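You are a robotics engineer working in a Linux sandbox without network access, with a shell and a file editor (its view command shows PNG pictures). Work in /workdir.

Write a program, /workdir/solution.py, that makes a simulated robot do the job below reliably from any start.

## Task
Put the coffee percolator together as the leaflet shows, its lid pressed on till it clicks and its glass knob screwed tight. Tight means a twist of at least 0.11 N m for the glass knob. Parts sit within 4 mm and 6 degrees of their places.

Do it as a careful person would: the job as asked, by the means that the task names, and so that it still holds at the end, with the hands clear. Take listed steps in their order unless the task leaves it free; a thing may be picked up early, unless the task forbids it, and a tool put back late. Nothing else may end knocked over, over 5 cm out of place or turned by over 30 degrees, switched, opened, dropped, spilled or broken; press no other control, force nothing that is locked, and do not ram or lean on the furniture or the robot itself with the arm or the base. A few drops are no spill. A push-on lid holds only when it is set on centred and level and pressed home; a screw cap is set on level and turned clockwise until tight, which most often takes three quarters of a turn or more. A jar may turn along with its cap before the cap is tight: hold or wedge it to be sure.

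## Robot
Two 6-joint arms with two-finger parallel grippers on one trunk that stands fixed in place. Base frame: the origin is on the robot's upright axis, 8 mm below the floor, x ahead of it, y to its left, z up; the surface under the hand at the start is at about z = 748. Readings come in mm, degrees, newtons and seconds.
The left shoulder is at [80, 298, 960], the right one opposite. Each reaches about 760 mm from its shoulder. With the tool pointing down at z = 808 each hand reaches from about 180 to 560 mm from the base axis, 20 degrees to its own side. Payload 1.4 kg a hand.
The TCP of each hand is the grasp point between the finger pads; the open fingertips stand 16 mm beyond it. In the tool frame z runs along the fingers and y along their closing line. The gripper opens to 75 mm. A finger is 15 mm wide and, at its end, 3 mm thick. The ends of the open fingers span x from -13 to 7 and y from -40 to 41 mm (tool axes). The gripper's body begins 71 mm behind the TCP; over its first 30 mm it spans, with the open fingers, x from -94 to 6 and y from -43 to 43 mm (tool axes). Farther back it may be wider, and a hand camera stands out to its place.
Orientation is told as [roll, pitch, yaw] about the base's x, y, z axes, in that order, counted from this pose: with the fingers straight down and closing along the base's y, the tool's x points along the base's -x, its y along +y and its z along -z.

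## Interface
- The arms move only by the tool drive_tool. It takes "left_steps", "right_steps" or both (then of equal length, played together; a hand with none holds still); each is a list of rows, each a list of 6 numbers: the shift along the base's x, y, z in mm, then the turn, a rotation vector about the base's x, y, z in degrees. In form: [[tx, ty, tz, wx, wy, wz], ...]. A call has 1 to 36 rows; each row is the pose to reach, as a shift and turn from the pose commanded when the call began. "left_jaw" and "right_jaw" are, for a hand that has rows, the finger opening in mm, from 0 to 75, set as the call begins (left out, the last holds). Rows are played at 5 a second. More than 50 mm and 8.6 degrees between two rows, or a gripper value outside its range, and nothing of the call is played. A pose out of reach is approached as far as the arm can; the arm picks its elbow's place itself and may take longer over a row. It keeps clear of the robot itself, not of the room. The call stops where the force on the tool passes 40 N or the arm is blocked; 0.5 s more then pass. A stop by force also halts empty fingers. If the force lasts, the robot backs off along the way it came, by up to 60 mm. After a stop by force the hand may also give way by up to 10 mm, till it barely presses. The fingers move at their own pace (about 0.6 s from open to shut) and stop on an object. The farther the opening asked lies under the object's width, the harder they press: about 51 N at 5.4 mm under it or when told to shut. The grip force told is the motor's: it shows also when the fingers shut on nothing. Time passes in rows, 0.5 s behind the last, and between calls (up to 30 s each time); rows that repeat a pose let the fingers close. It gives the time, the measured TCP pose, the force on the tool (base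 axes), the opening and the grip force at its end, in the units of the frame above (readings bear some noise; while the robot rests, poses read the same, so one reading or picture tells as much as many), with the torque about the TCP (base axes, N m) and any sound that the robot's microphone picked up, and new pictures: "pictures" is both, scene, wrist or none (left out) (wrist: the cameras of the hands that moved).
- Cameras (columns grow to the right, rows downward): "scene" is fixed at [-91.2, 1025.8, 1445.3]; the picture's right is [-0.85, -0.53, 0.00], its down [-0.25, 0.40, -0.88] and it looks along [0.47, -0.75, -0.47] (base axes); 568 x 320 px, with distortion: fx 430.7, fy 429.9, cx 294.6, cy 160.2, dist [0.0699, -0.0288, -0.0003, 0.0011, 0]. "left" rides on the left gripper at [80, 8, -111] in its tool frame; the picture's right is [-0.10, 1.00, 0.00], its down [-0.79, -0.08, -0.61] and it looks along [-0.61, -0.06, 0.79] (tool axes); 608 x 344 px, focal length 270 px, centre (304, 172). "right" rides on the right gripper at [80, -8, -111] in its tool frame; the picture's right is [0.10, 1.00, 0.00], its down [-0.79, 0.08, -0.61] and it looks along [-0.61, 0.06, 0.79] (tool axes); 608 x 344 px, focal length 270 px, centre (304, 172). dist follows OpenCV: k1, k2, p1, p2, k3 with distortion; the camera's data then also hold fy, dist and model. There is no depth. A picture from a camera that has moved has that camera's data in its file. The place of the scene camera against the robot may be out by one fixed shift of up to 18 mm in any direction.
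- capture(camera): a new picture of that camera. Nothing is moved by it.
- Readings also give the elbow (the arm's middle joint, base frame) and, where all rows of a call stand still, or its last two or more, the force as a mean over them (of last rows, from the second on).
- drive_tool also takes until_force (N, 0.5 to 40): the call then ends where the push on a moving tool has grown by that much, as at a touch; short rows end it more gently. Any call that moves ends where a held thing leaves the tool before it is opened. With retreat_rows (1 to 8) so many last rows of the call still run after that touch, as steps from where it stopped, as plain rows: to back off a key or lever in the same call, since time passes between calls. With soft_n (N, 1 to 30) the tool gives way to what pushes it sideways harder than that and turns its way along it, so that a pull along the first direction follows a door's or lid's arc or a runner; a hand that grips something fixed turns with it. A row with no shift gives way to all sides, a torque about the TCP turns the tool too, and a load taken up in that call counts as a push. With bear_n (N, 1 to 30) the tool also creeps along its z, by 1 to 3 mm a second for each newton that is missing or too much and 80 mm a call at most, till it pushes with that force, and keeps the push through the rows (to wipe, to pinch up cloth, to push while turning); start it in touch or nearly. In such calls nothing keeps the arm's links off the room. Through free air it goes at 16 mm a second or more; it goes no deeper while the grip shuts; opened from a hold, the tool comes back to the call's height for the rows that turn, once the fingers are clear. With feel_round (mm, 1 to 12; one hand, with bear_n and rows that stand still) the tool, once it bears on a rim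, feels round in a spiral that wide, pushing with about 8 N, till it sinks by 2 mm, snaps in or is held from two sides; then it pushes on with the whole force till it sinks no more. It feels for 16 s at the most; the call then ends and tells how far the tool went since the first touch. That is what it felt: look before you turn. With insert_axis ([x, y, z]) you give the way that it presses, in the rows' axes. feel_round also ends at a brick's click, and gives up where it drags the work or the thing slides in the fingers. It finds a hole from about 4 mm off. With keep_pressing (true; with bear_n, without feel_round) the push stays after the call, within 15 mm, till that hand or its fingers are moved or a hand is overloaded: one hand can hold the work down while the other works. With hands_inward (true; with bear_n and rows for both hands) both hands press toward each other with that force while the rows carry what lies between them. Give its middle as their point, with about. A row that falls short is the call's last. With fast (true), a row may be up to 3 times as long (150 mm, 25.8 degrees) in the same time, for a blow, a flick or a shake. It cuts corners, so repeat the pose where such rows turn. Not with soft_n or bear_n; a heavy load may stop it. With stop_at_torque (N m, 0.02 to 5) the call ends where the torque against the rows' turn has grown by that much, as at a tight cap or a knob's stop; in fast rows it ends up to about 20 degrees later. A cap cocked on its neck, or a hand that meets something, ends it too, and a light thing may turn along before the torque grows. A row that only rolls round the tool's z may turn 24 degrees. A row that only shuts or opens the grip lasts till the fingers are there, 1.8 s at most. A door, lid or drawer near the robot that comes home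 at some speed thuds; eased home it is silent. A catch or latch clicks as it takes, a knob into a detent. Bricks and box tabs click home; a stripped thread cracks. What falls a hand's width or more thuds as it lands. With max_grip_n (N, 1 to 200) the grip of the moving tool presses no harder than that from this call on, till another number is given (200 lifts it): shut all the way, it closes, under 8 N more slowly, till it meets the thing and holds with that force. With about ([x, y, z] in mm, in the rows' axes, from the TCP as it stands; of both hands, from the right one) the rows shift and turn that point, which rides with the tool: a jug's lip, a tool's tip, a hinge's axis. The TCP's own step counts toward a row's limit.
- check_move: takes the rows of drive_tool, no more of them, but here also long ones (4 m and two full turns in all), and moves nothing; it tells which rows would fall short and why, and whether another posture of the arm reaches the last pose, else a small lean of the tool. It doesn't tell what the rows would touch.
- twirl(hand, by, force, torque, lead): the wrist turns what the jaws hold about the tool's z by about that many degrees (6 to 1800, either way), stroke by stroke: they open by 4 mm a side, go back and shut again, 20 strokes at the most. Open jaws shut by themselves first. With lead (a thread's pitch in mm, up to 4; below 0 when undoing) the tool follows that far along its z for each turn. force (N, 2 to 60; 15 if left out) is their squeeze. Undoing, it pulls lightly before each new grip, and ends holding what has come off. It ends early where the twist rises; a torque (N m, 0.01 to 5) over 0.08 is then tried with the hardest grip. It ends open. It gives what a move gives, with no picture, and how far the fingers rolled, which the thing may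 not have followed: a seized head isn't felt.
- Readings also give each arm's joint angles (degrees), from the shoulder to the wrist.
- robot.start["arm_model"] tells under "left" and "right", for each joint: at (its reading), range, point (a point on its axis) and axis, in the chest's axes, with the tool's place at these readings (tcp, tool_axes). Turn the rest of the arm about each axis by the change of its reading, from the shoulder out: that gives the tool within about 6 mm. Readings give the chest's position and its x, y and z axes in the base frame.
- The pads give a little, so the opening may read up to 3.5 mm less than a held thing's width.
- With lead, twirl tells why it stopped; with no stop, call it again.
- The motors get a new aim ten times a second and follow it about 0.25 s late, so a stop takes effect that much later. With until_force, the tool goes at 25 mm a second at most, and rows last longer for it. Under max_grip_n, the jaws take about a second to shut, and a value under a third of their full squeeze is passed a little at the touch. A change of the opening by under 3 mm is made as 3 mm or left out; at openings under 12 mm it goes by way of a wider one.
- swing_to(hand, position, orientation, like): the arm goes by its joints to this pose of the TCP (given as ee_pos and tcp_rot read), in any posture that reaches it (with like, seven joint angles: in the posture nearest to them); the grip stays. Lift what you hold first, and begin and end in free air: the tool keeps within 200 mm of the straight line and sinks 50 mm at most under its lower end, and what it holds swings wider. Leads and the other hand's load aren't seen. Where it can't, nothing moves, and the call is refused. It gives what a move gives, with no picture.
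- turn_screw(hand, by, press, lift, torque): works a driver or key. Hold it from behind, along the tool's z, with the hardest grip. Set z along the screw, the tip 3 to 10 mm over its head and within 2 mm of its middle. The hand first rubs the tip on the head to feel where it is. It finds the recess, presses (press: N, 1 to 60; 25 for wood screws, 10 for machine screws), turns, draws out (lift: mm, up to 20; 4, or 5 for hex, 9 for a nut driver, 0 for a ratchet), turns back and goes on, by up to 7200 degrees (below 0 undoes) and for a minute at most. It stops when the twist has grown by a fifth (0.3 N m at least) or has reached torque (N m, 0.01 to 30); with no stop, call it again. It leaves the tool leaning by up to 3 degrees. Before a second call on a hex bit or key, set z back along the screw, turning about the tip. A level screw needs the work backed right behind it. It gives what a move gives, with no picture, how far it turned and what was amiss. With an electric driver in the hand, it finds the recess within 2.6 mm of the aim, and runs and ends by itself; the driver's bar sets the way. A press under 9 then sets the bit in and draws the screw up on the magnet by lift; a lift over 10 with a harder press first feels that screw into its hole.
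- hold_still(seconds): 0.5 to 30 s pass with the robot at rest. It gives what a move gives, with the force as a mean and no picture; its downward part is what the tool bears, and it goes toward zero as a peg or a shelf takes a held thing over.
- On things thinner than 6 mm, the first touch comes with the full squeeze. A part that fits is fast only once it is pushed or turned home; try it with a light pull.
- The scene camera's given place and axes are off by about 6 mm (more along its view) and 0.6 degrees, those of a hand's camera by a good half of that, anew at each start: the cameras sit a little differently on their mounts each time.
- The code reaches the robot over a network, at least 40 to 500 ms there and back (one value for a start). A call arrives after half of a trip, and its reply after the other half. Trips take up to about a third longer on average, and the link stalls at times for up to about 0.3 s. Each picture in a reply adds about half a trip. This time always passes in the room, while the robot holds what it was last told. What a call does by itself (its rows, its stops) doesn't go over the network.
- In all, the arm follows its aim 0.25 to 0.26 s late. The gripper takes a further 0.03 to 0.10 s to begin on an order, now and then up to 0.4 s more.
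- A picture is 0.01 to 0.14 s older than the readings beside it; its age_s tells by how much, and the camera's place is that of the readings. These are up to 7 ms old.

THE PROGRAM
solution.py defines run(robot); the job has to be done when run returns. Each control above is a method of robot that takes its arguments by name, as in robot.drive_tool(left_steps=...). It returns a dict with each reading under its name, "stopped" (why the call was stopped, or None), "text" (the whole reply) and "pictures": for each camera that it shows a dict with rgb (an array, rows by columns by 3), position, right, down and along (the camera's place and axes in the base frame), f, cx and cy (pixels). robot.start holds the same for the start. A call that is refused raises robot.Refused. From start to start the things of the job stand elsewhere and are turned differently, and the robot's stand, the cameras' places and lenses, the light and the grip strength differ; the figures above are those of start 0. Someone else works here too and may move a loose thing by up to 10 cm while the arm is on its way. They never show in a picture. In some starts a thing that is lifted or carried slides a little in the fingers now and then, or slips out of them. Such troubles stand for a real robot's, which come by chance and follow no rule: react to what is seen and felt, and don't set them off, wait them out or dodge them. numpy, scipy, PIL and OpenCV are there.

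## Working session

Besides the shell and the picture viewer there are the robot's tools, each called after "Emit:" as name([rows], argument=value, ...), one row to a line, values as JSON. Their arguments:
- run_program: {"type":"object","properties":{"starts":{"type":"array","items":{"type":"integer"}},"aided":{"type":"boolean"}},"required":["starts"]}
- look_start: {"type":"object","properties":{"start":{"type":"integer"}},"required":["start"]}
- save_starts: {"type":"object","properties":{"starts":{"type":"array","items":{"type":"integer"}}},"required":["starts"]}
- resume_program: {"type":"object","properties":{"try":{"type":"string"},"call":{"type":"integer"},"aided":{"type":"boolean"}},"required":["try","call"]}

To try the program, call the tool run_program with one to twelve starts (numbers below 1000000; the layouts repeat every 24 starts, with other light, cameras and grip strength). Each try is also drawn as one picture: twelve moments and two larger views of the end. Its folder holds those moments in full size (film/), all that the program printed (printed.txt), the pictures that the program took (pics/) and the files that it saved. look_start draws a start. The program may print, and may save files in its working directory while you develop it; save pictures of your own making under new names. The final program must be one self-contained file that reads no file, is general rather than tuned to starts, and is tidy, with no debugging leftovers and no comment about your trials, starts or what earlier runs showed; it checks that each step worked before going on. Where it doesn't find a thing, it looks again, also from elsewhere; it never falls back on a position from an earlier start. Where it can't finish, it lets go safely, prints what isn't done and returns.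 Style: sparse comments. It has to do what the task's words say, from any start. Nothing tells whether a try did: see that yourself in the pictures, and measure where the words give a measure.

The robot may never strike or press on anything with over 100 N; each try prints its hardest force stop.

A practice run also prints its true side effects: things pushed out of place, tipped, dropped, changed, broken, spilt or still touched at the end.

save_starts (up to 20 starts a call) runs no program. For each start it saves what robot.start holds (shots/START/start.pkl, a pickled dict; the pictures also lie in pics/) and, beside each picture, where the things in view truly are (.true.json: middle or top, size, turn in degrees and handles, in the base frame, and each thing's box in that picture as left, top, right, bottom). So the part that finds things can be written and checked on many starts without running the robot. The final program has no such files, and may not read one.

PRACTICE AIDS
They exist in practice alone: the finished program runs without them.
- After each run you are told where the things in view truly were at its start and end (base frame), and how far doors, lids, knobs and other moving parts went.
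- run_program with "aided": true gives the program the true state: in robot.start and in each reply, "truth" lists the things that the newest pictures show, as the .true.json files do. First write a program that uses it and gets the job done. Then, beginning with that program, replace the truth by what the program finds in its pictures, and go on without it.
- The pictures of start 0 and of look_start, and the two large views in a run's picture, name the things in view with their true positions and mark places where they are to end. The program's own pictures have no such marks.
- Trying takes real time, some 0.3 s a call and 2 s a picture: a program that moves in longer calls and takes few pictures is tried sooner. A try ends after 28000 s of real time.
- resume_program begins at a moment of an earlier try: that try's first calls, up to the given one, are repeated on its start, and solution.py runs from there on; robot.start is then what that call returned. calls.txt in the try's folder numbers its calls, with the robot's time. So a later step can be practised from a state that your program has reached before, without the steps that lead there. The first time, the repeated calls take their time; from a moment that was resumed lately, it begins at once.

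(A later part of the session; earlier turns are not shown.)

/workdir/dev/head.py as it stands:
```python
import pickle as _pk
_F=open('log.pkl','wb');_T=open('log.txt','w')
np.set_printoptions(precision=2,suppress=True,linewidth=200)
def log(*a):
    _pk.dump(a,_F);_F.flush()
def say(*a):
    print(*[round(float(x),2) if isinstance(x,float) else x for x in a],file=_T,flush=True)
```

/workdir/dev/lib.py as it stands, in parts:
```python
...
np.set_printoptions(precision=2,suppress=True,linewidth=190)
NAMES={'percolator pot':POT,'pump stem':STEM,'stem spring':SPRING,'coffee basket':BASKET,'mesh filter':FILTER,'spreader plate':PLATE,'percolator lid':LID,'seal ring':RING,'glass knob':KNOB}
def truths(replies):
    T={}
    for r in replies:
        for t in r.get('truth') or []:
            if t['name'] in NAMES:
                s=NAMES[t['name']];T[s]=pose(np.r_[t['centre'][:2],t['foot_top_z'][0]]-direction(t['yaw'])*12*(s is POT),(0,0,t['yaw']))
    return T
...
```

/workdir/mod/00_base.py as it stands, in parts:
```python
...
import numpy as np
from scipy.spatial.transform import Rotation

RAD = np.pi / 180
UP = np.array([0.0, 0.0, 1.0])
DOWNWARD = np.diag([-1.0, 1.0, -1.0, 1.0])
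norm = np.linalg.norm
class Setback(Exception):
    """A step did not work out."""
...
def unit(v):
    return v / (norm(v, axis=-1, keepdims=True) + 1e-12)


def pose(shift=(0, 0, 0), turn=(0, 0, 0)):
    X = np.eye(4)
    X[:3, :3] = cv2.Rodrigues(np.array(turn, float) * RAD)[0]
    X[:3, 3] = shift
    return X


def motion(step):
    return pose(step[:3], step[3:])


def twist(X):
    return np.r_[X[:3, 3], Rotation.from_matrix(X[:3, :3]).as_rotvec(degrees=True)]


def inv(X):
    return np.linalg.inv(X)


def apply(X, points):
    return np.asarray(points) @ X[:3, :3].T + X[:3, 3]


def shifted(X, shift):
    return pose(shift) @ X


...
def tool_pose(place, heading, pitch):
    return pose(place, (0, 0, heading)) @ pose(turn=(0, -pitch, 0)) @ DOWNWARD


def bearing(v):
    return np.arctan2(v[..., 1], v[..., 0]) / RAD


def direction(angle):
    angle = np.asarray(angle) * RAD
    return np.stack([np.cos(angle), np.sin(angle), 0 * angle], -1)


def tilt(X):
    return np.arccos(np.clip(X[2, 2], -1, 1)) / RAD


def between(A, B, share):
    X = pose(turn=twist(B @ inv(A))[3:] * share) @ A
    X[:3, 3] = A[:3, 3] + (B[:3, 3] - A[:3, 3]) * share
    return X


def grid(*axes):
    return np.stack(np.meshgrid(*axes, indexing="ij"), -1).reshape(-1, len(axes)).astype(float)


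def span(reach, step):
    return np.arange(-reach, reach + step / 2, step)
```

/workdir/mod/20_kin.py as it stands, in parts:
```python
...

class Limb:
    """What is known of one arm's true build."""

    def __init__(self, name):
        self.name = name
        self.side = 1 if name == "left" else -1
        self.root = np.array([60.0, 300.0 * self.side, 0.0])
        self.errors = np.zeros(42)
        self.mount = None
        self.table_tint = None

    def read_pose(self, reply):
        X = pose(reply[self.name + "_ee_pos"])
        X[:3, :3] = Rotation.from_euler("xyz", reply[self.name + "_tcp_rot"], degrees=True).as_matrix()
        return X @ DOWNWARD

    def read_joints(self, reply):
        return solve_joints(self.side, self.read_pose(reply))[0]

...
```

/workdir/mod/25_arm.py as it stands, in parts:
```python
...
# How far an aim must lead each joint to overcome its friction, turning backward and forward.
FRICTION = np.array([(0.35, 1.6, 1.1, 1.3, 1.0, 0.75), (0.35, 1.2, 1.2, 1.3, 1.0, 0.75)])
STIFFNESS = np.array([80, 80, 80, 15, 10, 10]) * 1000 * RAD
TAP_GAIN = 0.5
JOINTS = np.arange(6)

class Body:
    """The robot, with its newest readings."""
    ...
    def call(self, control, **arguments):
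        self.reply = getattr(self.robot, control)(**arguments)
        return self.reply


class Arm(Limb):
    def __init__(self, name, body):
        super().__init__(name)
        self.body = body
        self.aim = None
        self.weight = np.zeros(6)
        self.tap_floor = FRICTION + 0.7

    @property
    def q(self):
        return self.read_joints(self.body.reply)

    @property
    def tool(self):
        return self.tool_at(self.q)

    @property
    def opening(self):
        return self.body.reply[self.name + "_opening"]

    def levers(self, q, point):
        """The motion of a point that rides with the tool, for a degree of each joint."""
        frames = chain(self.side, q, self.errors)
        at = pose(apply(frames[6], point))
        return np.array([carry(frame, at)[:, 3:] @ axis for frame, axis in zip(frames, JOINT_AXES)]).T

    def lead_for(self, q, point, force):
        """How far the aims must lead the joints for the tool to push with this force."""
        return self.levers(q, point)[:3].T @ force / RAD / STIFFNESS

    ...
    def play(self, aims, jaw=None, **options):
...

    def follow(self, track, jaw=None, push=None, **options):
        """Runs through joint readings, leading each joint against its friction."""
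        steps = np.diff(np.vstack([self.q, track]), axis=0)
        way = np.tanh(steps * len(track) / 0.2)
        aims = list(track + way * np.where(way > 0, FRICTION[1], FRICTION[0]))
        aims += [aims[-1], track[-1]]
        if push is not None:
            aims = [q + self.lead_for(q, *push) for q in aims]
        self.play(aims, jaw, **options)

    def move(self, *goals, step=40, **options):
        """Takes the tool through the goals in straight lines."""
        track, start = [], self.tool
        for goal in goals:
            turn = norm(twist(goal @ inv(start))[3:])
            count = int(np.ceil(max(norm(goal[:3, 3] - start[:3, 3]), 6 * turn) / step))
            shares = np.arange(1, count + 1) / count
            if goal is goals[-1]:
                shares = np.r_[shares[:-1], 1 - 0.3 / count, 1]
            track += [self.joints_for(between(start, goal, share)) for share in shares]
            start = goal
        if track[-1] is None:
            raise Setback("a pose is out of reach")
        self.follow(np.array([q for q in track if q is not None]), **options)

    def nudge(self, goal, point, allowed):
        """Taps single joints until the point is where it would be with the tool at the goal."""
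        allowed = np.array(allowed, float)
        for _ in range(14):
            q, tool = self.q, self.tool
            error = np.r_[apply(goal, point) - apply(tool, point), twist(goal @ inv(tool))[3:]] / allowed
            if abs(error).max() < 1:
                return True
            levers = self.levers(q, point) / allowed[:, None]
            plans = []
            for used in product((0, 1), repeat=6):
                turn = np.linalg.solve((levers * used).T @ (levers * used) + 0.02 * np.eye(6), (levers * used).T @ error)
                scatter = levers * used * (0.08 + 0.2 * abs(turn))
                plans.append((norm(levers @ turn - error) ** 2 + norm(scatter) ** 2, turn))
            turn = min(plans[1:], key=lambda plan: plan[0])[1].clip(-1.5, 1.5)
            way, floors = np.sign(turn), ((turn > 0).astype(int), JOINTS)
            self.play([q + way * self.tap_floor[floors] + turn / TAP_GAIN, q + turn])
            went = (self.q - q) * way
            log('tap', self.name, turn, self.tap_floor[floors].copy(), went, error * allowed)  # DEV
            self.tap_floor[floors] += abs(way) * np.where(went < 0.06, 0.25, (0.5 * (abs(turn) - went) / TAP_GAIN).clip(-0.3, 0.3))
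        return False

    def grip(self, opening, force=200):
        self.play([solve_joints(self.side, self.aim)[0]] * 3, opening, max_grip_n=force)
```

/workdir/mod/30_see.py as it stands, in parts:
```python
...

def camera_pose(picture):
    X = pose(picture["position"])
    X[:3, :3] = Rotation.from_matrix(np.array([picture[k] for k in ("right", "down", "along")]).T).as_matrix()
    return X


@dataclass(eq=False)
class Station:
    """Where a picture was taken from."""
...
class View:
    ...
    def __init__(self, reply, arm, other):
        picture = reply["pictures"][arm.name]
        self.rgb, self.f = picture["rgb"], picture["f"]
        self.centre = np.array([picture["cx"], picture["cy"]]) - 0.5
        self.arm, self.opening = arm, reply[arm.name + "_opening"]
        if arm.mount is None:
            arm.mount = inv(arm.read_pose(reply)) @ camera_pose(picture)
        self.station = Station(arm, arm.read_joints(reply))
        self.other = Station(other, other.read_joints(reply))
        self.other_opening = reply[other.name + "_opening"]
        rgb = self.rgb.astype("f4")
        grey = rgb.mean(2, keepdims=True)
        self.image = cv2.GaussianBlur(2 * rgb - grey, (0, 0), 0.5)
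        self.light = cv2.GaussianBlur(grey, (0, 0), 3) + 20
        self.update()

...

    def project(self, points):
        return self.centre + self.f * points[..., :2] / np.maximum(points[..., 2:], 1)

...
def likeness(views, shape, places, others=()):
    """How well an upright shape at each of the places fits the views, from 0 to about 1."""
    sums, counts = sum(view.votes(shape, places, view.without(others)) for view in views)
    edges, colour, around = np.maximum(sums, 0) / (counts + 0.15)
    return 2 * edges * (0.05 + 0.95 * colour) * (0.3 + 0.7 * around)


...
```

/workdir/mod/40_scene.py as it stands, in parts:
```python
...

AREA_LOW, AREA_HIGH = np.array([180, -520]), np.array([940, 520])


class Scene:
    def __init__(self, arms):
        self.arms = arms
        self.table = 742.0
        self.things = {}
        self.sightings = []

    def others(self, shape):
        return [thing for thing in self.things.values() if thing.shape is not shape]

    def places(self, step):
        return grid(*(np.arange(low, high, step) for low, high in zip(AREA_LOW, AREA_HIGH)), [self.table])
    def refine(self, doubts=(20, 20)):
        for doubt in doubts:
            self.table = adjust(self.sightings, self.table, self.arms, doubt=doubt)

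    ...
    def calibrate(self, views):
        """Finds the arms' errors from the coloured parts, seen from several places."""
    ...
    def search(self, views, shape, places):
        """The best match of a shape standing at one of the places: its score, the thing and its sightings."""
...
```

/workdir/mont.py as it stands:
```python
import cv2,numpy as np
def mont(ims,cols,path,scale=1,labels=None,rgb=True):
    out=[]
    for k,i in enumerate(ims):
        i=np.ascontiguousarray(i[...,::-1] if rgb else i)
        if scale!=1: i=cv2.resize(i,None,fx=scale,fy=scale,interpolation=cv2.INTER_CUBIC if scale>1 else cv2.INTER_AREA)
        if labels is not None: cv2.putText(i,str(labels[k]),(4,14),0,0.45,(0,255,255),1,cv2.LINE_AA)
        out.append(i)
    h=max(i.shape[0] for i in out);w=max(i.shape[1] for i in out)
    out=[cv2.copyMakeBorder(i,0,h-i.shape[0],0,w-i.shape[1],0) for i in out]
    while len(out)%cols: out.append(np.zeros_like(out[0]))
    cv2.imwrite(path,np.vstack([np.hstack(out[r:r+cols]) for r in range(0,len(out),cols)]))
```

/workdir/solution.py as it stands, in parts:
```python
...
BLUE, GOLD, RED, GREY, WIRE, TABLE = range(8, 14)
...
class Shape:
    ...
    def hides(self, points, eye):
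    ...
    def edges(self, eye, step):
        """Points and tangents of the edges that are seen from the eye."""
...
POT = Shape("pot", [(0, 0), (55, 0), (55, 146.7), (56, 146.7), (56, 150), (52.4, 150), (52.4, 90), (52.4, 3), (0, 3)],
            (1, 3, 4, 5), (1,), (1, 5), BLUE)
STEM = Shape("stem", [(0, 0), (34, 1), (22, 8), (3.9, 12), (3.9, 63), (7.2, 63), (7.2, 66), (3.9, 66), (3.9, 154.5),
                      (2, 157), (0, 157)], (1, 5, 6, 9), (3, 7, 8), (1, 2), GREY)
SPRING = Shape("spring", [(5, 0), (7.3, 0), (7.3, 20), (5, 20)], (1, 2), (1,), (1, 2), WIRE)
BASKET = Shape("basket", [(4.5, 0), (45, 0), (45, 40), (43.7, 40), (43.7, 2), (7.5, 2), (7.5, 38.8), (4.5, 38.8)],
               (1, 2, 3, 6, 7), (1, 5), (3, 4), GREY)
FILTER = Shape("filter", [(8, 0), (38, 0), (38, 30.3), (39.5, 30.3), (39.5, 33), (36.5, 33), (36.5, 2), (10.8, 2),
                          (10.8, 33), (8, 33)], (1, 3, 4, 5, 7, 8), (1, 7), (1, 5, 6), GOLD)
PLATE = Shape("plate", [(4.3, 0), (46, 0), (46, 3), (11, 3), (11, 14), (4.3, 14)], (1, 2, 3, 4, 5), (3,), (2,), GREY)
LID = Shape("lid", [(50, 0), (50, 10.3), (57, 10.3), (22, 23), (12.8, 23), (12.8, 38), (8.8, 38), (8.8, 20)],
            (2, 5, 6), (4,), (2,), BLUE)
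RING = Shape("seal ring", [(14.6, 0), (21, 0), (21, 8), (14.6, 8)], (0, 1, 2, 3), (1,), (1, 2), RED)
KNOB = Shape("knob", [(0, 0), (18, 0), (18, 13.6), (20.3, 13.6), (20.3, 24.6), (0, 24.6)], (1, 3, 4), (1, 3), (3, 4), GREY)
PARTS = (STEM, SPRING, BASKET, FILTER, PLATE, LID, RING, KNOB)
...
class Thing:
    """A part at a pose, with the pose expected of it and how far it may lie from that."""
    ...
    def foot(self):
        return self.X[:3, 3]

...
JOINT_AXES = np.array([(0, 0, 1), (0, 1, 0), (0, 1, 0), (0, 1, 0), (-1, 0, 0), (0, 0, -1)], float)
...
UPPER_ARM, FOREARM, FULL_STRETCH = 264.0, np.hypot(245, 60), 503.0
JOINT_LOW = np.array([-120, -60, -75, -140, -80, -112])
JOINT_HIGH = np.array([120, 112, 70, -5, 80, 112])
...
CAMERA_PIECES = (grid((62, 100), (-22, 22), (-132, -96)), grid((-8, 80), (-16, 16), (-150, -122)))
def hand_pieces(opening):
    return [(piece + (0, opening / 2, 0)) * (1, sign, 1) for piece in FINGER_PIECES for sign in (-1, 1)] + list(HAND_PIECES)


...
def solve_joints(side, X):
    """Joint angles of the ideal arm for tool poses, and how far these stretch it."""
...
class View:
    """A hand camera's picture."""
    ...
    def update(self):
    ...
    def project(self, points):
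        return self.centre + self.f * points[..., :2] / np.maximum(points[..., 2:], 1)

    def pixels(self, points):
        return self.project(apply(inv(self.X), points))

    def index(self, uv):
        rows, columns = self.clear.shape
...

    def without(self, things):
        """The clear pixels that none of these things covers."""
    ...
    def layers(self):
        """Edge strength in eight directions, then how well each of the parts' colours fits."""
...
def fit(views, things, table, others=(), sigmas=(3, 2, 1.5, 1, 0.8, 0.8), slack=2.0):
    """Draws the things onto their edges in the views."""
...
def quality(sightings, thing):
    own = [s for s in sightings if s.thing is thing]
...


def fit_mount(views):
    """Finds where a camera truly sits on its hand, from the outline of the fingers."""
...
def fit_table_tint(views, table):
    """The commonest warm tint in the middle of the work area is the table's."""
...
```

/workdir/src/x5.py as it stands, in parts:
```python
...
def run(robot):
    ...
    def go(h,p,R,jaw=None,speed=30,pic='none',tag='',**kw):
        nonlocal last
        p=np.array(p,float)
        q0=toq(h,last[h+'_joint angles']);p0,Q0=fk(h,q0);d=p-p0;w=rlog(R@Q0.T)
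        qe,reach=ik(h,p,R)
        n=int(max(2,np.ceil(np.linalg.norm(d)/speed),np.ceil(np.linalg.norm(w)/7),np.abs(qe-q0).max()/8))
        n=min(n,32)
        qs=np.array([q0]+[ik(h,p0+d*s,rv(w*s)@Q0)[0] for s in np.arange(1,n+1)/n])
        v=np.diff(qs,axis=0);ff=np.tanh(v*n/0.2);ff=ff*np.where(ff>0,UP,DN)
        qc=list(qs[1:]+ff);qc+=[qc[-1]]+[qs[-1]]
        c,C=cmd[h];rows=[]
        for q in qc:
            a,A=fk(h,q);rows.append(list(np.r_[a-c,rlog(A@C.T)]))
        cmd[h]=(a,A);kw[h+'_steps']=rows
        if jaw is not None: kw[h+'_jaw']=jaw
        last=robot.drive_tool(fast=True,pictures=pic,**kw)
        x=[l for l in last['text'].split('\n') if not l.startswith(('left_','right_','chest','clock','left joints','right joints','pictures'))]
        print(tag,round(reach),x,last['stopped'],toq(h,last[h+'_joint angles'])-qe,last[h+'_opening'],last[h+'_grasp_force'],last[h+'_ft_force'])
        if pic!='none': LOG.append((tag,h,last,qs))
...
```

View /workdir/pics/m.png

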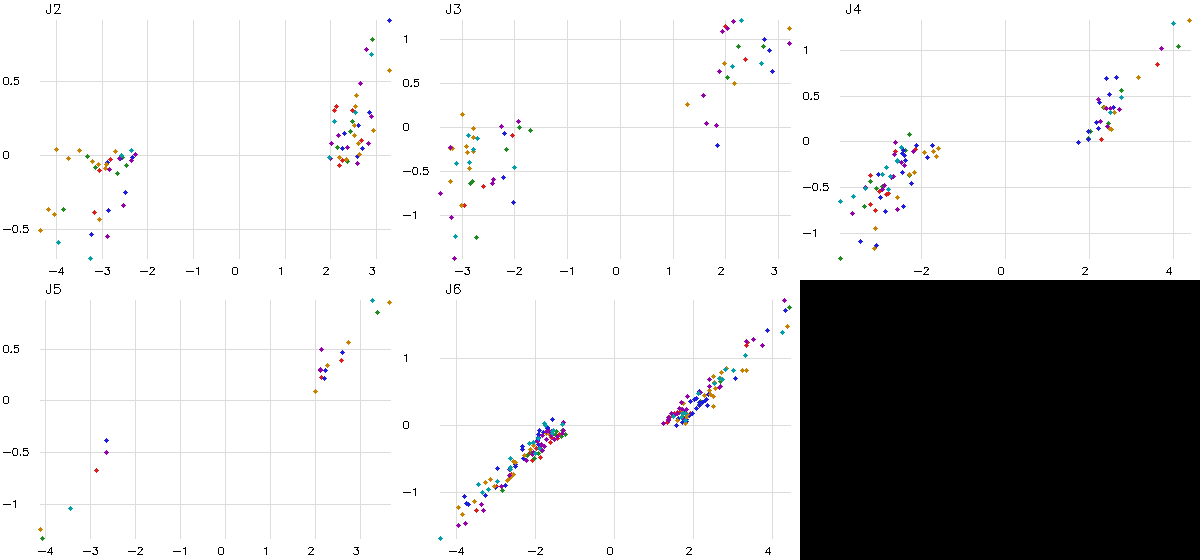

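```bash
cd /workdir && python3 - <<'E'
s=open('mod/25_arm.py').read()
s=s.replace("if abs(error).max() < 1:","if abs(error[:3]).max() < 1 and abs(error[3:]).max() < 2:")
s=s.replace("scatter = levers * used * (0.08 + 0.2 * abs(turn))","scatter = levers * used * (TAP_SCATTER + 0.2 * abs(turn))")
s=s.replace("TAP_GAIN = 0.5\n","TAP_FLOOR = np.array([(0.8, 2.5, 1.6, 2.0, 1.7, 1.3), (0.8, 2.0, 0.9, 1.8, 1.7, 1.3)])\nTAP_SCATTER = np.array([0.1, 0.1, 0.25, 0.08, 0.06, 0.1])\nTAP_GAIN = 0.5\n")
s=s.replace("(0.35, 1.6, 1.1, 1.3, 1.0, 0.75), (0.35, 1.2, 1.2, 1.3, 1.0, 0.75)","(0.35, 1.6, 1.1, 1.05, 0.95, 0.7), (0.35, 1.2, 1.1, 1.05, 0.95, 0.7)")
s=s.replace("        self.weight = np.zeros(6)\n        self.tap_floor = FRICTION + 0.7\n","        self.friction, self.tap_floor = FRICTION.copy(), TAP_FLOOR.copy()\n")
a=s.index("    def follow(");b=s.index("    def move(")
s=s[:a]+'''    def follow(self, track, jaw=None, push=None, free=True, **options):
        """Runs through joint readings, leading each joint against its friction."""
        steps = np.diff(np.vstack([self.q, track]), axis=0)
        way = np.tanh(steps / (abs(steps).max(1, keepdims=True) + 1e-6) / 0.03)
        aims = list(track + way * np.where(way > 0, self.friction[1], self.friction[0]))
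        aims += [aims[-1], track[-1]]
        if push is not None:
            aims = [q + self.lead_for(q, *push) for q in aims]
        self.play(aims, jaw, **options)
        if free and push is None:
            log('move', self.name, track, way, self.friction.copy(), self.q)  # DEV
            short = ((track[-1] - self.q) * way[-1]).clip(-0.6, 0.6) * (abs(steps[-3:].sum(0)) > 0.8)
            self.friction[(way[-1] > 0).astype(int), JOINTS] += 0.3 * short

'''+s[b:]
open('mod/25_arm.py','w').write(s)

s=open('mod/40_scene.py').read()
s=s.replace('''np.array([940, 520])
''','''np.array([940, 520])
CELL = 5
HANDLE = np.array([(70, 0, 119), (85, 0, 119), (100, 0, 105), (100, 0, 90), (100, 0, 75), (100, 0, 60), (85, 0, 42), (70, 0, 42)])
SPOUT = np.array([(-62, 0, 130), (-68, 0, 136), (-60, 5, 136), (-60, -5, 136)])
''').replace('''        self.sightings = []

    def others''','''        self.sightings = []
        self.handle = 0.0
        self.bare = np.zeros((AREA_HIGH - AREA_LOW) // CELL, bool)
        self.room = np.zeros(self.bare.shape)

    def others''')
s=s.rstrip()+'''

    def find(self, views, shape, near=None, reach=0, enough=0.22):
        """Looks for a part on the table, everywhere or around a place, and notes where it is."""
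        places = self.places(3) if near is None else grid(span(reach, 2), span(reach, 2), [0]) + (*near[:2], self.table)
        score, thing, found = self.search(views, shape, places)
        say('  find', shape.name, score, thing and thing.foot, thing and quality(found, thing))  # DEV
        if score < enough:
            return None
        self.things[shape] = thing
        return found

    def learn(self, sightings, views):
        self.sightings += [s for s in sightings if s.quality > 0.5 and s.thing.shape not in (SPRING, KNOB)]
        self.refine()
        for view in views:
            view.update()

    def find_handle(self, views):
        angles = np.arange(0, 360, 3)
        pot = self.things[POT]
        spots = np.array([apply(pose(pot.foot, (0, 0, angle)), np.vstack([HANDLE, SPOUT])) for angle in angles])
        scores = np.zeros(len(angles))
        for view in views:
            at = view.index(view.pixels(spots))
            blue = view.layers[BLUE][at] / 127 - view.layers[TABLE][at] / 127 - 0.3
            scores += (blue * view.without(self.things.values())[at]).sum(1)
        self.handle = angles[scores.argmax()]

    def map_table(self, views):
        """Notes where bare table was seen or a part stands, and how far each place is from anything else."""
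        places = self.places(CELL)
        bare = self.bare.ravel()
        for view in views:
            at = view.index(view.pixels(places))
            steep = unit(view.X[:3, 3] - places)[:, 2] > 0.5
            bare |= view.clear[at] & steep & (view.layers[TABLE][at] > 80)
        for thing in self.things.values():
            bare |= norm((places - thing.foot)[:, :2], axis=1) < thing.shape.radius + 9
        closed = cv2.morphologyEx(self.bare.astype("u1"), cv2.MORPH_CLOSE, np.ones((3, 3), "u1"))
        self.room = cv2.distanceTransform(np.pad(closed, 1), cv2.DIST_L2, 5)[1:-1, 1:-1] * CELL

    def room_at(self, points):
        cells = np.clip(np.round((points[..., :2] - AREA_LOW) / CELL).astype(int), 0, np.array(self.room.shape) - 1)
        return self.room[cells[..., 0], cells[..., 1]]

    def pot_posts(self, foot, handle):
        return [(*(foot + away * direction(handle))[:2], radius, foot[2] + top)
                for away, radius, top in ((0, 56, 150), (75, 10, 126), (97, 10, 126), (-66, 14, 140))]

    def posts(self, but=()):
        """The parts as upright cylinders: x, y, radius and top."""
        posts = [(0, 0, 90, 1500)]
        for shape, thing in self.things.items():
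            if shape is POT and shape not in but:
                posts += self.pot_posts(thing.foot, self.handle)
            elif shape not in but:
                steps = {STEM: ((34, 10), (8, 157)), LID: ((57, 16), (35, 23), (13, 38)), PLATE: ((46, 3), (11, 14))}
                posts += [(*thing.foot[:2], r, thing.foot[2] + z) for r, z in steps.get(shape, [(shape.radius, shape.height + 3)])]
        return np.array(posts)

    def crowding(self, points, posts):
        """A cost for points that come close to parts, to the table, or low over places that are not bare."""
        height = points[..., 2] - self.table
        strange = ((height < 55) & (self.room_at(points) == 0)).sum(-1)
        return nearness(gap_to(points, posts)) + 4 * np.sqrt(strange)


def gap_to(points, posts):
    aside = norm(points[..., None, :2] - posts[:, :2], axis=-1) - posts[:, 2]
    return np.maximum(aside, points[..., None, 2] - posts[:, 3]).min((-1, -2))


def nearness(gap):
    return np.maximum(14 - gap, 0) ** 2 / 2


'''
open('mod/40_scene.py','w').write(s)
E
cat > mod/50_plan.py <<'E'
# ---------------------------------------------------------------- planning

FINGERTIP = np.array([6.8, 0, 12.8])
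STEM_TIP = 160.0


@dataclass
class Handling:
    """How a part is gripped, and its foot's heights over the table as it meets the pot's stack, is let go and sits."""
    grip_height: float
    width: float
    force: float
    meets: float
    let_go: float
    sits: float


HANDLING = {
    POT: Handling(128, 16, 200, 0, 0, 0),
    STEM: Handling(128, 12, 40, 152, 3, 3),
    SPRING: Handling(6, 15, 15, STEM_TIP, 125, 69),
    BASKET: Handling(20, 15, 40, STEM_TIP, 125, 89),
    FILTER: Handling(15, 22, 30, STEM_TIP, 108, 91),
    PLATE: Handling(4.5, 22, 40, STEM_TIP, 136, 129),
    LID: Handling(25, 26, 40, 152, 143, 140),
    RING: Handling(1.5, 42, 6, 178, 165, 163),
    KNOB: Handling(9, 41, 25, 178, 174, 171),
}


def filled(pieces):
    points = np.vstack([(piece[:, None] * s + piece * (1 - s)).reshape(-1, 3) for piece in pieces for s in (0.17, 0.33, 0.5)])
    points = np.vstack([*pieces, points])
    return points[np.unique(np.round(points / 14), axis=0, return_index=True)[1]]


@lru_cache
def hand_points(opening):
    return filled([*hand_pieces(opening), *CAMERA_PIECES, grid((-80, -8), (-36, 36), (-275, -200))])


def load_points(shape, Z):
    points = np.vstack([shape.hull, HANDLE, SPOUT]) if shape is POT else shape.hull
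    return apply(Z, points)


def strain(arm, X):
    """A cost for poses near or past the arm's limits."""
    q, stretch = solve_joints(arm.side, X)
    q = q - np.array([arm.errors[6 * i + 3:6 * i + 6] @ JOINT_AXES[i] for i in range(6)])
    past = np.maximum(np.maximum(JOINT_LOW - q, q - JOINT_HIGH).max(-1) * 4, np.maximum(stretch - FULL_STRETCH, 200 - stretch))
    return np.maximum(past + 20, 0) ** 2 / 30 + 1000 * (past > 0)


def grasp_pose(place, heading, pitch):
    X = tool_pose((0, 0, 0), heading, pitch)
    return shifted(X, place - apply(X, FINGERTIP) - 1.5 * direction(heading))


def sweep(points, *poses):
    steps = [between(A, B, s) for A, B in zip(poses, poses[1:])
             for s in np.linspace(0, 1, 2 + int(norm(B[:3, 3] - A[:3, 3]) / 25))[1:]]
    return np.vstack([apply(X, points) for X in steps])


def way_up(scene, arm, X, points, posts, height):
    """The cost and end of the best straight way from X to where the hand and its load are this high."""
    rise = scene.table + height - apply(X, points)[:, 2].min()
    if rise <= 0:
        return 0, X
    inward = bearing(arm.root - X[:3, 3])
    options = []
    for back, aside in [(0, 0), *product((50, 100, 160), (0, -50, 50))]:
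        end = shifted(X, rise * UP + back * direction(inward + aside))
        cost = strain(arm, end) + back / 50
        if cost < 1000:
            cost += nearness(gap_to(sweep(points, X, end), posts))
        options.append((cost, end))
        if cost < 4:
            break
    return min(options, key=lambda option: option[0])


def route(scene, arm, goal, points, but=()):
    """Poses that take the hand to the goal over everything in between."""
    posts, start = scene.posts(but), arm.tool
    options = []
    for height in (0, 70, posts[1:, 3].max() - scene.table + 20):
        (first, A), (last, B) = (way_up(scene, arm, X, points, posts, height) for X in (start, goal))
        middle = scene.crowding(sweep(points, A, B), posts)
        options.append((first + last + middle + height / 50, [X for X in (A, B) if X is not start and X is not goal]))
    return [*min(options, key=lambda option: option[0])[1], goal]


def over_pot(arm, foot, pitch):
    """The cost of working over a pot at this place with this pitch."""
    heading = bearing(foot - arm.root)
    return sum(strain(arm, tool_pose(foot + height * UP, heading, pitch)) for height in (130, 225))


def grasps(scene, arms, shape, pot_foot):
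    """Ways to take a part, best first, as (cost, arm, pose)."""
    thing, handling = scene.things[shape], HANDLING[shape]
    points, posts = hand_points(handling.width + 22), scene.posts([shape])
    options = []
    for arm, pitch, aside in product(arms, range(12, 56, 4), span(60, 15)):
        heading = bearing(thing.foot - arm.root) + aside
        X = grasp_pose(thing.foot + handling.grip_height * UP, heading, pitch)
        cost = (abs(pitch - (36 if shape is STEM else 24)) / 6) ** 1.5 + (aside / 25) ** 2 + strain(arm, X)
        cost += strain(arm, shifted(X, 15 * UP)) + over_pot(arm, pot_foot, pitch) + max(-arm.side * thing.foot[1], 0) / 30
        if shape is STEM:
            cost += strain(arm, tool_pose(pot_foot + 320 * UP, bearing(pot_foot - arm.root), pitch))
        if cost < 1000:
            camera = apply(X, np.vstack(CAMERA_PIECES))[:, 2].min() - scene.table
            cost += nearness(camera + 6) + scene.crowding(sweep(points, X @ pose((0, 0, -75)), X), posts)
            options.append((cost, arm, X))
    options = sorted(options, key=lambda option: option[0])[:6]
    options = [(cost + way_up(scene, arm, X @ pose((0, 0, -55)), points, posts, 175)[0], arm, X) for cost, arm, X in options]
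    return sorted(options, key=lambda option: option[0])


def looking_at(arm, target, heading, pitch, away):
    X = tool_pose((0, 0, 0), heading, pitch)
    return shifted(X, target - apply(X @ arm.mount, away * unit(np.array([0, -0.12, 1]))))


def hands_gap(points, others):
    return cKDTree(others).query(points)[0].min()


def lookout(scene, arm, target, busy, heading_of_other=None):
    """A pose from which this arm sees the target well, clear of the other hand's points."""
    points, posts = hand_points(75), scene.posts()
    options = []
    for aside, pitch, away in product(span(40, 20), (20, 30, 40), (270, 310, 360)):
        heading = bearing(target - arm.root) + aside
        X = looking_at(arm, target, heading, pitch, away)
        cost = strain(arm, X) + away / 20 + abs(pitch - 27) / 5 + abs(aside) / 20
        if heading_of_other is not None:
            cost += 20 * np.cos((heading - heading_of_other) * RAD) ** 2
        if cost < 1000:
            cost += nearness(gap_to(apply(X, points), posts) - 10) + nearness(hands_gap(apply(X, points), busy) - 35)
        options.append((cost, X))
    return min(options, key=lambda option: option[0])[1]


E
sed -i 's/^from scipy.spatial.transform import Rotation/from scipy.spatial import cKDTree\nfrom scipy.spatial.transform import Rotation/' mod/00_base.py
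cat > mod/60_job.py <<'E'
# ---------------------------------------------------------------- the job

SURVEY = ((-35, 250, 1005, 5, 0), (-38, 400, 1005, 15, 0), (-5, 400, 1005, 15, 0), (-20, 440, 985, 20, -20))
SEARCH_ORDER = (POT, LID, FILTER, RING, BASKET, PLATE, STEM, KNOB, SPRING)


class Job:
    def __init__(self, robot):
        self.body = Body(robot)
        self.arms = [Arm(name, self.body) for name in ("left", "right")]
        self.scene = Scene(self.arms)
        self.stack = {}

    def other(self, arm):
        return self.arms[arm is self.arms[0]]

    def look(self, arm):
        view = View(self.body.call("capture", camera=arm.name), arm, self.other(arm))
        log('view', arm.name, self.body.reply, [(a.errors.copy(), a.mount, a.table_tint) for a in self.arms], self.scene.table)  # DEV
        return view

    def travel(self, arm, goal, jaw=None, load=None, **options):
        points = hand_points(round(max(arm.opening, jaw or 0)))
        if load:
            points = np.vstack([points, load_points(*load)])
        poses = route(self.scene, arm, goal, points)
        other = self.other(arm)
        if hands_gap(apply(other.tool, hand_points(75)), sweep(points, arm.tool, *poses)) < 40:
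            self.park(other)
        arm.move(*poses, jaw=jaw, **options)

    def park(self, arm):
        home = tool_pose((270, 350 * arm.side, 1000), 8 * arm.side, 8)
        if norm(arm.tool[:3, 3] - home[:3, 3]) > 25:
            arm.move(*route(self.scene, arm, home, hand_points(75)))

    def survey(self):
        scene, views = self.scene, []
        for arm in self.arms:
            raised = [shifted(arm.tool, (-40, 0, 100))] if arm.tool[2, 3] < 960 else []
            arm.move(*raised, tool_pose((290, 300 * arm.side, 1000), 0, 4), jaw=75)
            views.append(self.look(arm))
        for arm in self.arms:
            for angle, away, height, pitch, aside in SURVEY:
                place = arm.root + away * direction(angle * arm.side) + height * UP
                arm.move(tool_pose(place, (angle + aside) * arm.side, pitch), jaw=0)
                views.append(self.look(arm))
            arm.move(tool_pose((270, 350 * arm.side, 1000), 8 * arm.side, 8), jaw=40)
            views.append(self.look(arm))
            own = [view for view in views if view.arm is arm]
            fit_mount(own)
            for view in own:
                view.update()
            fit_table_tint(own, scene.table)
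        for _ in range(2):
            scene.calibrate(views)
        for shape in SEARCH_ORDER:
            if found := scene.find(views, shape):
                scene.sightings = [s for s in scene.sightings if s.thing.shape is not shape]
                scene.learn(found, views)
        scene.find_handle(views)
        scene.map_table(views)
        say('table', scene.table, 'handle', scene.handle)  # DEV

    def pick(self, shape):
        scene, handling = self.scene, HANDLING[shape]
        options = grasps(scene, self.arms, shape, scene.things[POT].foot)
        if not options:
            raise Setback(f"the {shape.name} is out of reach")
        cost, arm, X = options[0]
        say(shape.name, arm.name, 'cost', cost, 'pitch', tilt(X @ DOWNWARD), self.body.reply['clock'])  # DEV
        old = scene.things[shape]
        self.travel(arm, X @ pose((0, 0, -55)), jaw=handling.width + 22)
        view = self.look(arm)
        found = scene.find([view], shape, old.foot, 14, 0.0)
        thing = scene.things[shape] if found and shape is not STEM else Thing(shape, old.X)
        found = fit([view], [thing], scene.table, scene.others(shape), slack=2)
        show(view, [thing], 'pre')  # DEV
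        X = shifted(X, thing.foot - old.foot) @ inv(motion(view.station.fix))
        arm.move(X, step=15)
        arm.nudge(X, FINGERTIP, (1.5, 1.5, 1.2, 1, 1, 3))
        view = self.look(arm)
        found = fit([view], [thing], scene.table, scene.others(shape), slack=2)
        show(view, [thing], 'at')  # DEV
        Z = arm.mount @ inv(view.X) @ thing.X
        say('  at', quality(found, thing), view.station.fix, 'tip', apply(inv(Z), FINGERTIP))  # DEV
        arm.grip(0, handling.force)
        say('  grip', arm.opening, self.body.reply[arm.name + '_grasp_force'])  # DEV
        Z[1, 3] = 0
        del scene.things[shape]
        arm.move(shifted(X, 12 * UP), shifted(X @ pose((0, 0, -40)), 20 * UP), step=20)
        return arm, self.in_hand(self.look(arm), shape, Z)

    def in_hand(self, view, shape, Z):
        tool = view.X @ inv(view.arm.mount)
        held = Thing(shape, tool @ Z, (2, 2, 2, 2, 2, 1), False)
        found = fit([view], [held], self.scene.table, sigmas=(5, 4, 3, 2, 1.5, 1, 0.8), slack=0.01)
        show(view, [held], 'held')  # DEV
        say('  held', quality(found, held), twist(inv(tool @ Z) @ held.X), (inv(tool) @ held.X)[1, 2:])  # DEV
        return inv(tool) @ held.X

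    def holding_at(self, arm, Z, foot):
        """The tool pose that holds the part upright with its foot at this place."""
        X = inv(Z)
        heading = bearing(X[:3, 1]) - 90
        return pose(foot, (0, 0, bearing(foot - arm.root) - heading)) @ X

    def see_pot(self, views, reach=12):
        scene = self.scene
        for shape in self.stack:
            scene.things.pop(shape, None)
        found = scene.find(views, POT, scene.things[POT].foot, reach, 0.05)
        for shape, offset in self.stack.items():
            scene.things[shape] = Thing(shape, shifted(scene.things[POT].X, offset), (3, 3, 3, 1, 1, 1), False)
        return found

    def place(self, arm, shape, Z):
        scene, handling, helper = self.scene, HANDLING[shape], self.other(arm)
        pot = scene.things[POT]
        axis = self.stack[STEM] * (1, 1, 0) if shape in (SPRING, BASKET, FILTER, PLATE) else np.zeros(3)
        above, inside = (self.holding_at(arm, Z, pot.foot + z * UP) for z in (handling.meets + 25, handling.let_go))
        busy = sweep(hand_points(50), above, inside, above @ pose((0, 0, -60)))
        self.travel(helper, lookout(scene, helper, pot.foot + 150 * UP, busy, bearing(pot.foot - arm.root)), jaw=75)
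        self.see_pot([self.look(helper)])
        pot = scene.things[POT]
        self.travel(arm, self.holding_at(arm, Z, pot.foot + (handling.meets + 25) * UP), load=(shape, Z))
        stops = {STEM: (130, 9), FILTER: (150, 134)}.get(shape, (handling.meets + 6,))
        fix = np.eye(4)
        for height in stops:
            arm.move(self.holding_at(arm, Z, pot.foot + axis + (height + 1) * UP) @ inv(fix), step=12)
            for attempt in range(5):
                views = [self.look(arm), self.look(helper)]
                Z = self.in_hand(views[0], shape, Z) if shape is not STEM else Z
                held = Thing(shape, arm.tool @ fix @ Z, (2, 2, 2, 1.5, 1.5, 1), False)
                found = fit(views, [pot, held], scene.table, scene.things.values())
                for view in views: show(view, [pot, held], 'align')  # DEV
                fix = motion(views[0].station.fix)
                Z = inv(arm.tool @ fix) @ held.X
                error = pot.foot + axis + height * UP - held.foot
                say('  align', error, 'tilt', tilt(held.X), [round(float(s.quality), 2) for s in found], twist(fix), true_rel(self, shape))  # DEV
                if norm(error[:2]) < 0.8 and abs(error[2]) < 3 and tilt(held.X) < 2:
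                    break
                arm.nudge(self.holding_at(arm, Z, held.foot + error) @ inv(fix), Z[:3, 3], (0.45, 0.45, 2, 0.8, 0.8, 4))
        q = arm.q
        start = apply(arm.tool, Z[:3, 3])
        arm.follow(q + np.outer((4, 8, 12), (0, 1, 0, 0, 0, 0)) / -arm.levers(q, Z[:3, 3])[2, 1], free=False)
        say('  dip', apply(arm.tool, Z[:3, 3]) - start)  # DEV
        if handling.let_go < height - 14:
            arm.move(self.holding_at(arm, Z, pot.foot + axis + handling.let_go * UP) @ inv(fix), step=6, free=False)
        say('  down', apply(arm.tool @ fix, Z[:3, 3]) - pot.foot - axis)  # DEV
        for a in self.arms: show(self.look(a), [], 'down')  # DEV
        say('   true', true_rel(self, shape), true_rel(self, STEM))  # DEV
        arm.grip(handling.width + 12)
        self.stack[shape] = axis + handling.sits * UP
        clear = shifted(arm.tool, (pot.foot[2] + max(handling.sits + shape.height, 160) + 30 - arm.tool[2, 3]) * UP)
        arm.move(clear, step=15)
        arm.move(looking_at(arm, pot.foot + 150 * UP, bearing(pot.foot - arm.root), 20, 230), jaw=75)
        self.inspect(shape)

    def inspect(self, shape):
        scene = self.scene
        views = [self.look(arm) for arm in self.arms]
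        self.see_pot(views)
        pot, stem, part = (scene.things[s] for s in (POT, STEM, shape))
        stem.slack = (5, 5, 1, 0.2, 0.2, 1)
        things = list(dict.fromkeys([pot, stem, part]))
        found = fit(views, things, scene.table, scene.things.values(), (5, 4, 3, 2, 1.5, 1, 0.8))
        for view in views: show(view, [scene.things[s] for s in (POT, *self.stack)], 'inspect')  # DEV
        self.stack[STEM] = stem.top - STEM.height * UP - pot.foot
        say('  inspect', part.foot - pot.foot, tilt(part.X), 'stem', self.stack[STEM], [round(float(quality(found, t)), 2) for t in things], true_rel(self, shape), true_rel(self, STEM))  # DEV
        scene.learn([s for s in found if s.thing is pot], views)


def run(robot):
    job = Job(robot)
    job.survey()
    for shape in PARTS:
        arm, Z = job.pick(shape)
        job.place(arm, shape, Z)
E
cat >> dev/head.py <<'E'
_N={'percolator pot':POT,'pump stem':STEM,'stem spring':SPRING,'coffee basket':BASKET,'mesh filter':FILTER,'spreader plate':PLATE,'percolator lid':LID,'seal ring':RING,'glass knob':KNOB}
def true_rel(job,shape):
    T={_N[t['name']]:t for t in job.body.reply.get('truth') or [] if t['name'] in _N}
    if POT not in T or shape not in T: return ''
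    f=lambda t:np.r_[t['centre'][:2],t['foot_top_z'][0]]
    return 'T%s t%s'%((f(T[shape])-f(T[POT])+12*direction(T[POT]['yaw'])).round(1),T[shape]['tilt'])
_K=[0]
def show(v,things,tag):
    import os
    os.makedirs('my',exist_ok=True);scale=2
    im=cv2.resize((255*(v.rgb/255)**.8).astype('u1'),None,fx=scale,fy=scale,interpolation=cv2.INTER_CUBIC)
    for t in things:
        Z=inv(v.X)@t.X;eye=inv(Z)[:3,3];P,_=t.shape.edges(eye,4*norm(eye)/v.f);x=apply(Z,P);uv=v.project(x);ok=v.clear[v.index(uv)]&(x[:,2]>20)
        for o in things:
            if o is not t: I=inv(o.X)@t.X;ok&=~o.shape.hides(apply(I,P),apply(I,eye))
        for q in (uv[ok]+.5)*scale-.5: cv2.circle(im,tuple(np.round(q*4).astype(int)),2,(0,255,0),-1,cv2.LINE_AA,2)
    _K[0]+=1;cv2.imwrite('my/%03d_%s_%s.jpg'%(_K[0],tag,v.arm.name[0]),im[::-1,::-1,::-1])
    print('#%d'%_K[0],end='',file=_T)
E
cat > dev/sh.py <<'E'
import sys,glob,cv2;sys.path.insert(0,'/workdir')
from mont import mont
d=sorted(glob.glob('/workdir/runs/'+sys.argv[1]))[-1]
ids=[]
for a in sys.argv[2].split(','):
    b=a.split('-');ids+=range(int(b[0]),int(b[-1])+1)
F=[f for i in ids for f in glob.glob(d+'/my/%03d_*'%i)]
mode=sys.argv[3] if len(sys.argv)>3 else 'c'
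ims=[cv2.imread(f) for f in F];lab=[f.split('/')[-1][:-4] for f in F]
if mode=='f': mont(ims,2,'/workdir/pics/m.png',.5,lab,False)
elif mode=='z': mont([i[208:,348:868] for i in ims],min(3,len(ims)),'/workdir/pics/m.png',1,lab,False)
else: mont([i[168:,348:868] for i in ims],min(5,len(ims)),'/workdir/pics/m.png',.6,lab,False)
E
cat > build.sh <<'E'
cd /workdir; cat mod/*.py dev/head.py > solution.py; python3 -m py_compile solution.py
E
sh build.sh
```

```text
(no output)
```

Emit:
run_program(starts=[42], aided=true)

```text
start 42: the program crashed; ended at 3 s after 3 calls; force stops 0; side effects: none; picture: runs/013_start42/film.png
truly, at the start (base frame, mm): percolator pot middle [428.0, -59.0, 822.0], turned -28.0 degrees; pump stem middle [630.0, 14.0, 826.0], turned -86.0 degrees; stem spring middle [348.0, 68.0, 757.0], turned -145.0 degrees; coffee basket middle [537.0, 176.0, 767.0], turned -89.0 degrees; mesh filter middle [407.0, 137.0, 764.0], turned -81.0 degrees; spreader plate middle [683.0, -201.0, 754.0], turned 155.0 degrees; seal ring middle [682.0, -79.0, 751.0], turned -19.0 degrees; percolator lid middle [523.0, -252.0, 766.0], turned -76.0 degrees; glass knob middle [413.0, -212.0, 763.0], turned -80.0 degrees; cover thumb nut middle [384.0, 381.0, 753.0], turned -84.0 degrees
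truly, at the end (base frame, mm): percolator pot middle [428.0, -59.0, 822.0], turned -28.0 degrees; pump stem middle [630.0, 14.0, 826.0], turned -86.0 degrees; stem spring middle [348.0, 68.0, 757.0], turned -145.0 degrees; coffee basket middle [537.0, 176.0, 767.0], turned -89.0 degrees; mesh filter middle [407.0, 137.0, 764.0], turned -81.0 degrees; spreader plate middle [683.0, -201.0, 754.0], turned 155.0 degrees; seal ring middle [682.0, -79.0, 751.0], turned -19.0 degrees; percolator lid middle [523.0, -252.0, 766.0], turned -76.0 degrees; glass knob middle [413.0, -212.0, 763.0], turned -80.0 degrees; cover thumb nut middle [384.0, 381.0, 753.0], turned -84.0 degrees; cover thumb nut middle [375.0, 456.0, 753.0], turned -84.0 degrees; panel cover middle [564.0, 346.0, 779.0], turned 6.0 degrees; fuse panel middle [534.0, 564.0, 798.0], turned -84.0 degrees; spares holder middle [358.0, 655.0, 757.0], turned -84.0 degrees
Traceback (most recent call last):
  File "solution.py", line 1237, in run
    job.survey()
    ~~~~~~~~~~^^
  File "solution.py", line 1103, in survey
    views.append(self.look(arm))
                 ~~~~~~~~~^^^^^
  File "solution.py", line 1079, in look
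    view = View(self.body.call("capture", camera=arm.name), arm, self.other(arm))
  File "solution.py", line 484, in __init__
    self.arm, self.opening = arm, reply[arm.name + "_opening"]
                                  ~~~~~^^^^^^^^^^^^^^^^^^^^^^^
KeyError: 'left_opening'
```

```bash
cd /workdir; cat runs/013_start42/log.txt
```

```text
(no output)
```

```bash
cd /workdir && python3 - <<'E'
s=open('mod/30_see.py').read()
s=s.replace('''        if arm.mount is None:
            arm.mount = inv(arm.read_pose(reply)) @ camera_pose(picture)
        self.station = Station(arm, arm.read_joints(reply))
''','''        self.station = Station(arm, solve_joints(arm.side, camera_pose(picture) @ inv(arm.told_mount))[0])
''')
a=s.index("def camera_pose");b=s.index("@dataclass(eq=False)\nclass Station");cp=s[a:b];s=s[:a]+s[b:]
s=s.replace('''    def project(self, points):''','''    @property
    def tool(self):
        return self.X @ inv(self.arm.mount)

    def project(self, points):''')
open('mod/30_see.py','w').write(s)
s=open('mod/20_kin.py').read()
s=s.replace("class Limb:",cp+"class Limb:").replace("def __init__(self, name):","def __init__(self, name, start):").replace("        self.mount = None\n",'        self.mount = self.told_mount = inv(self.read_pose(start)) @ camera_pose(start["pictures"][name])\n')
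open('mod/20_kin.py','w').write(s)
s=open('mod/25_arm.py').read()
s=s.replace("super().__init__(name)","super().__init__(name, body.reply)").replace("self.reply = getattr(self.robot, control)(**arguments)","self.reply = {**self.reply, **getattr(self.robot, control)(**arguments)}")
open('mod/25_arm.py','w').write(s)
s=open('mod/60_job.py').read()
s=s.replace("fix = motion(views[0].station.fix)","fix = inv(arm.tool) @ views[0].tool").replace("tool = view.X @ inv(view.arm.mount)","tool = view.tool")
open('mod/60_job.py','w').write(s)
E
sh build.sh; wc -l mod/*
```

```text
  100 mod/00_base.py
  118 mod/10_shapes.py
  111 mod/20_kin.py
  127 mod/25_arm.py
  311 mod/30_see.py
  150 mod/40_scene.py
  146 mod/50_plan.py
  179 mod/60_job.py
 1242 total
```

Emit:
run_program(starts=[42], aided=true)

```text
start 42: the program crashed; ended at 46 s after 28 calls; force stops 0; side effects: none; picture: runs/014_start42/film.png
truly, at the start (base frame, mm): percolator pot middle [428.0, -59.0, 822.0], turned -28.0 degrees; pump stem middle [630.0, 14.0, 826.0], turned -86.0 degrees; stem spring middle [348.0, 68.0, 757.0], turned -145.0 degrees; coffee basket middle [537.0, 176.0, 767.0], turned -89.0 degrees; mesh filter middle [407.0, 137.0, 764.0], turned -81.0 degrees; spreader plate middle [683.0, -201.0, 754.0], turned 155.0 degrees; seal ring middle [682.0, -79.0, 751.0], turned -19.0 degrees; percolator lid middle [523.0, -252.0, 766.0], turned -76.0 degrees; glass knob middle [413.0, -212.0, 763.0], turned -80.0 degrees; cover thumb nut middle [384.0, 381.0, 753.0], turned -84.0 degrees
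truly, at the end (base frame, mm): percolator pot middle [428.0, -59.0, 822.0], turned -28.0 degrees; pump stem middle [630.0, 14.0, 826.0], turned -86.0 degrees; stem spring middle [348.0, 68.0, 757.0], turned -145.0 degrees; coffee basket middle [537.0, 176.0, 767.0], turned -89.0 degrees; mesh filter middle [407.0, 137.0, 764.0], turned -81.0 degrees; spreader plate middle [683.0, -201.0, 754.0], turned 155.0 degrees; seal ring middle [682.0, -79.0, 751.0], turned -19.0 degrees; percolator lid middle [523.0, -252.0, 766.0], turned -76.0 degrees; glass knob middle [413.0, -212.0, 763.0], turned -80.0 degrees; leaflet middle [890.0, 6.0, 880.0], turned -82.0 degrees; panel cover middle [564.0, 346.0, 779.0], turned 6.0 degrees; rubber grommet middle [511.0, -529.0, 754.0], turned -84.0 degrees; rubber grommet middle [517.0, -581.0, 754.0], turned -84.0 degrees; large burner cap middle [594.0, -509.0, 751.0], turned -84.0 degrees
Traceback (most recent call last):
  File "solution.py", line 1241, in run
    arm, Z = job.pick(shape)
             ~~~~~~~~^^^^^^^
  File "solution.py", line 1140, in pick
    found = fit([view], [thing], scene.table, scene.others(shape), slack=2)
                                              ~~~~~~~~~~~~^^^^^^^
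  File "solution.py", line 787, in others
    return [thing for thing in self.things.values() if thing.shape is not shape]
                                                       ^^^^^^^^^^^
AttributeError: 'NoneType' object has no attribute 'shape'
```

```bash
cd /workdir; cat runs/014_start42/log.txt
```

```text
  find pot 0.5 [415.19 -54.37 747.39] 0.7325561
  find lid 0.63 [ 521.82 -252.46  747.03] 0.8596125
  find filter 0.72 [404.74 135.84 747.58] 0.78223246
  find seal ring 0.5 [681.54 -79.13 747.47] 0.74448264
  find basket 0.7 [537.36 174.59 747.64] 0.679196
  find plate 0.76 [ 683.59 -201.35  747.71] 0.7560379
  find stem 0.59 [630.53  13.23 748.29] 0.73765963
  find knob 0.44 [ 411.05 -212.93  747.91] 0.5451419
  find spring 0.55 [346.76  66.09 747.94] 0.5923683
table 747.96 handle 333
stem left cost 2.83 pitch 48.0 31.1
  find stem 0 None None
```

```bash
cd /workdir && python3 - <<'E'
s=open('mod/60_job.py').read()
s=s.replace('''        found = scene.find([view], shape, old.foot, 14, 0.0)
        thing = scene.things[shape] if found and shape is not STEM else Thing(shape, old.X)
        found = fit([view], [thing], scene.table, scene.others(shape), slack=2)
        show(view, [thing], 'pre')  # DEV
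''','''        thing = Thing(shape, old.X, (2, 2, 0.2, 0.1, 0.1, 1))
        found = fit([view], [thing], scene.table, scene.others(shape), (5, 4, 3, 2, 1.5, 1, 0.8))
        show(view, [thing], 'pre')  # DEV
        say('  pre', quality(found, thing), view.station.fix, thing.foot - old.foot, likeness([view], shape, thing.foot[None]))  # DEV
''').replace("{STEM: (130, 9),","{STEM: (158, 9),")
open('mod/60_job.py','w').write(s)
s=open('dev/head.py').read().replace("isinstance(x,float)","isinstance(x,(float,np.floating))");open('dev/head.py','w').write(s)
E
sh build.sh
```

```text
(no output)
```

Emit:
run_program(starts=[42], aided=true)

```text
start 42: the program ran to its end; ended at 498 s after 475 calls; force stops 0; side effects: none; picture: runs/015_start42/film.png
truly, at the start (base frame, mm): percolator pot middle [428.0, -59.0, 822.0], turned -28.0 degrees; pump stem middle [630.0, 14.0, 826.0], turned -86.0 degrees; stem spring middle [348.0, 68.0, 757.0], turned -145.0 degrees; coffee basket middle [537.0, 176.0, 767.0], turned -89.0 degrees; mesh filter middle [407.0, 137.0, 764.0], turned -81.0 degrees; spreader plate middle [683.0, -201.0, 754.0], turned 155.0 degrees; seal ring middle [682.0, -79.0, 751.0], turned -19.0 degrees; percolator lid middle [523.0, -252.0, 766.0], turned -76.0 degrees; glass knob middle [413.0, -212.0, 763.0], turned -80.0 degrees; cover thumb nut middle [384.0, 381.0, 753.0], turned -84.0 degrees
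truly, at the end (base frame, mm): percolator pot middle [428.0, -59.0, 822.0], turned -28.0 degrees; seal ring middle [417.0, -52.0, 915.0], turned -10.0 degrees; percolator lid middle [417.0, -53.0, 910.0], turned -43.0 degrees; glass knob middle [400.0, -274.0, 763.0], turned -80.0 degrees; cover thumb nut middle [384.0, 381.0, 753.0], turned -84.0 degrees; panel cover middle [564.0, 346.0, 779.0], turned 6.0 degrees; cover thumb nut middle [375.0, 456.0, 753.0], turned -84.0 degrees
```

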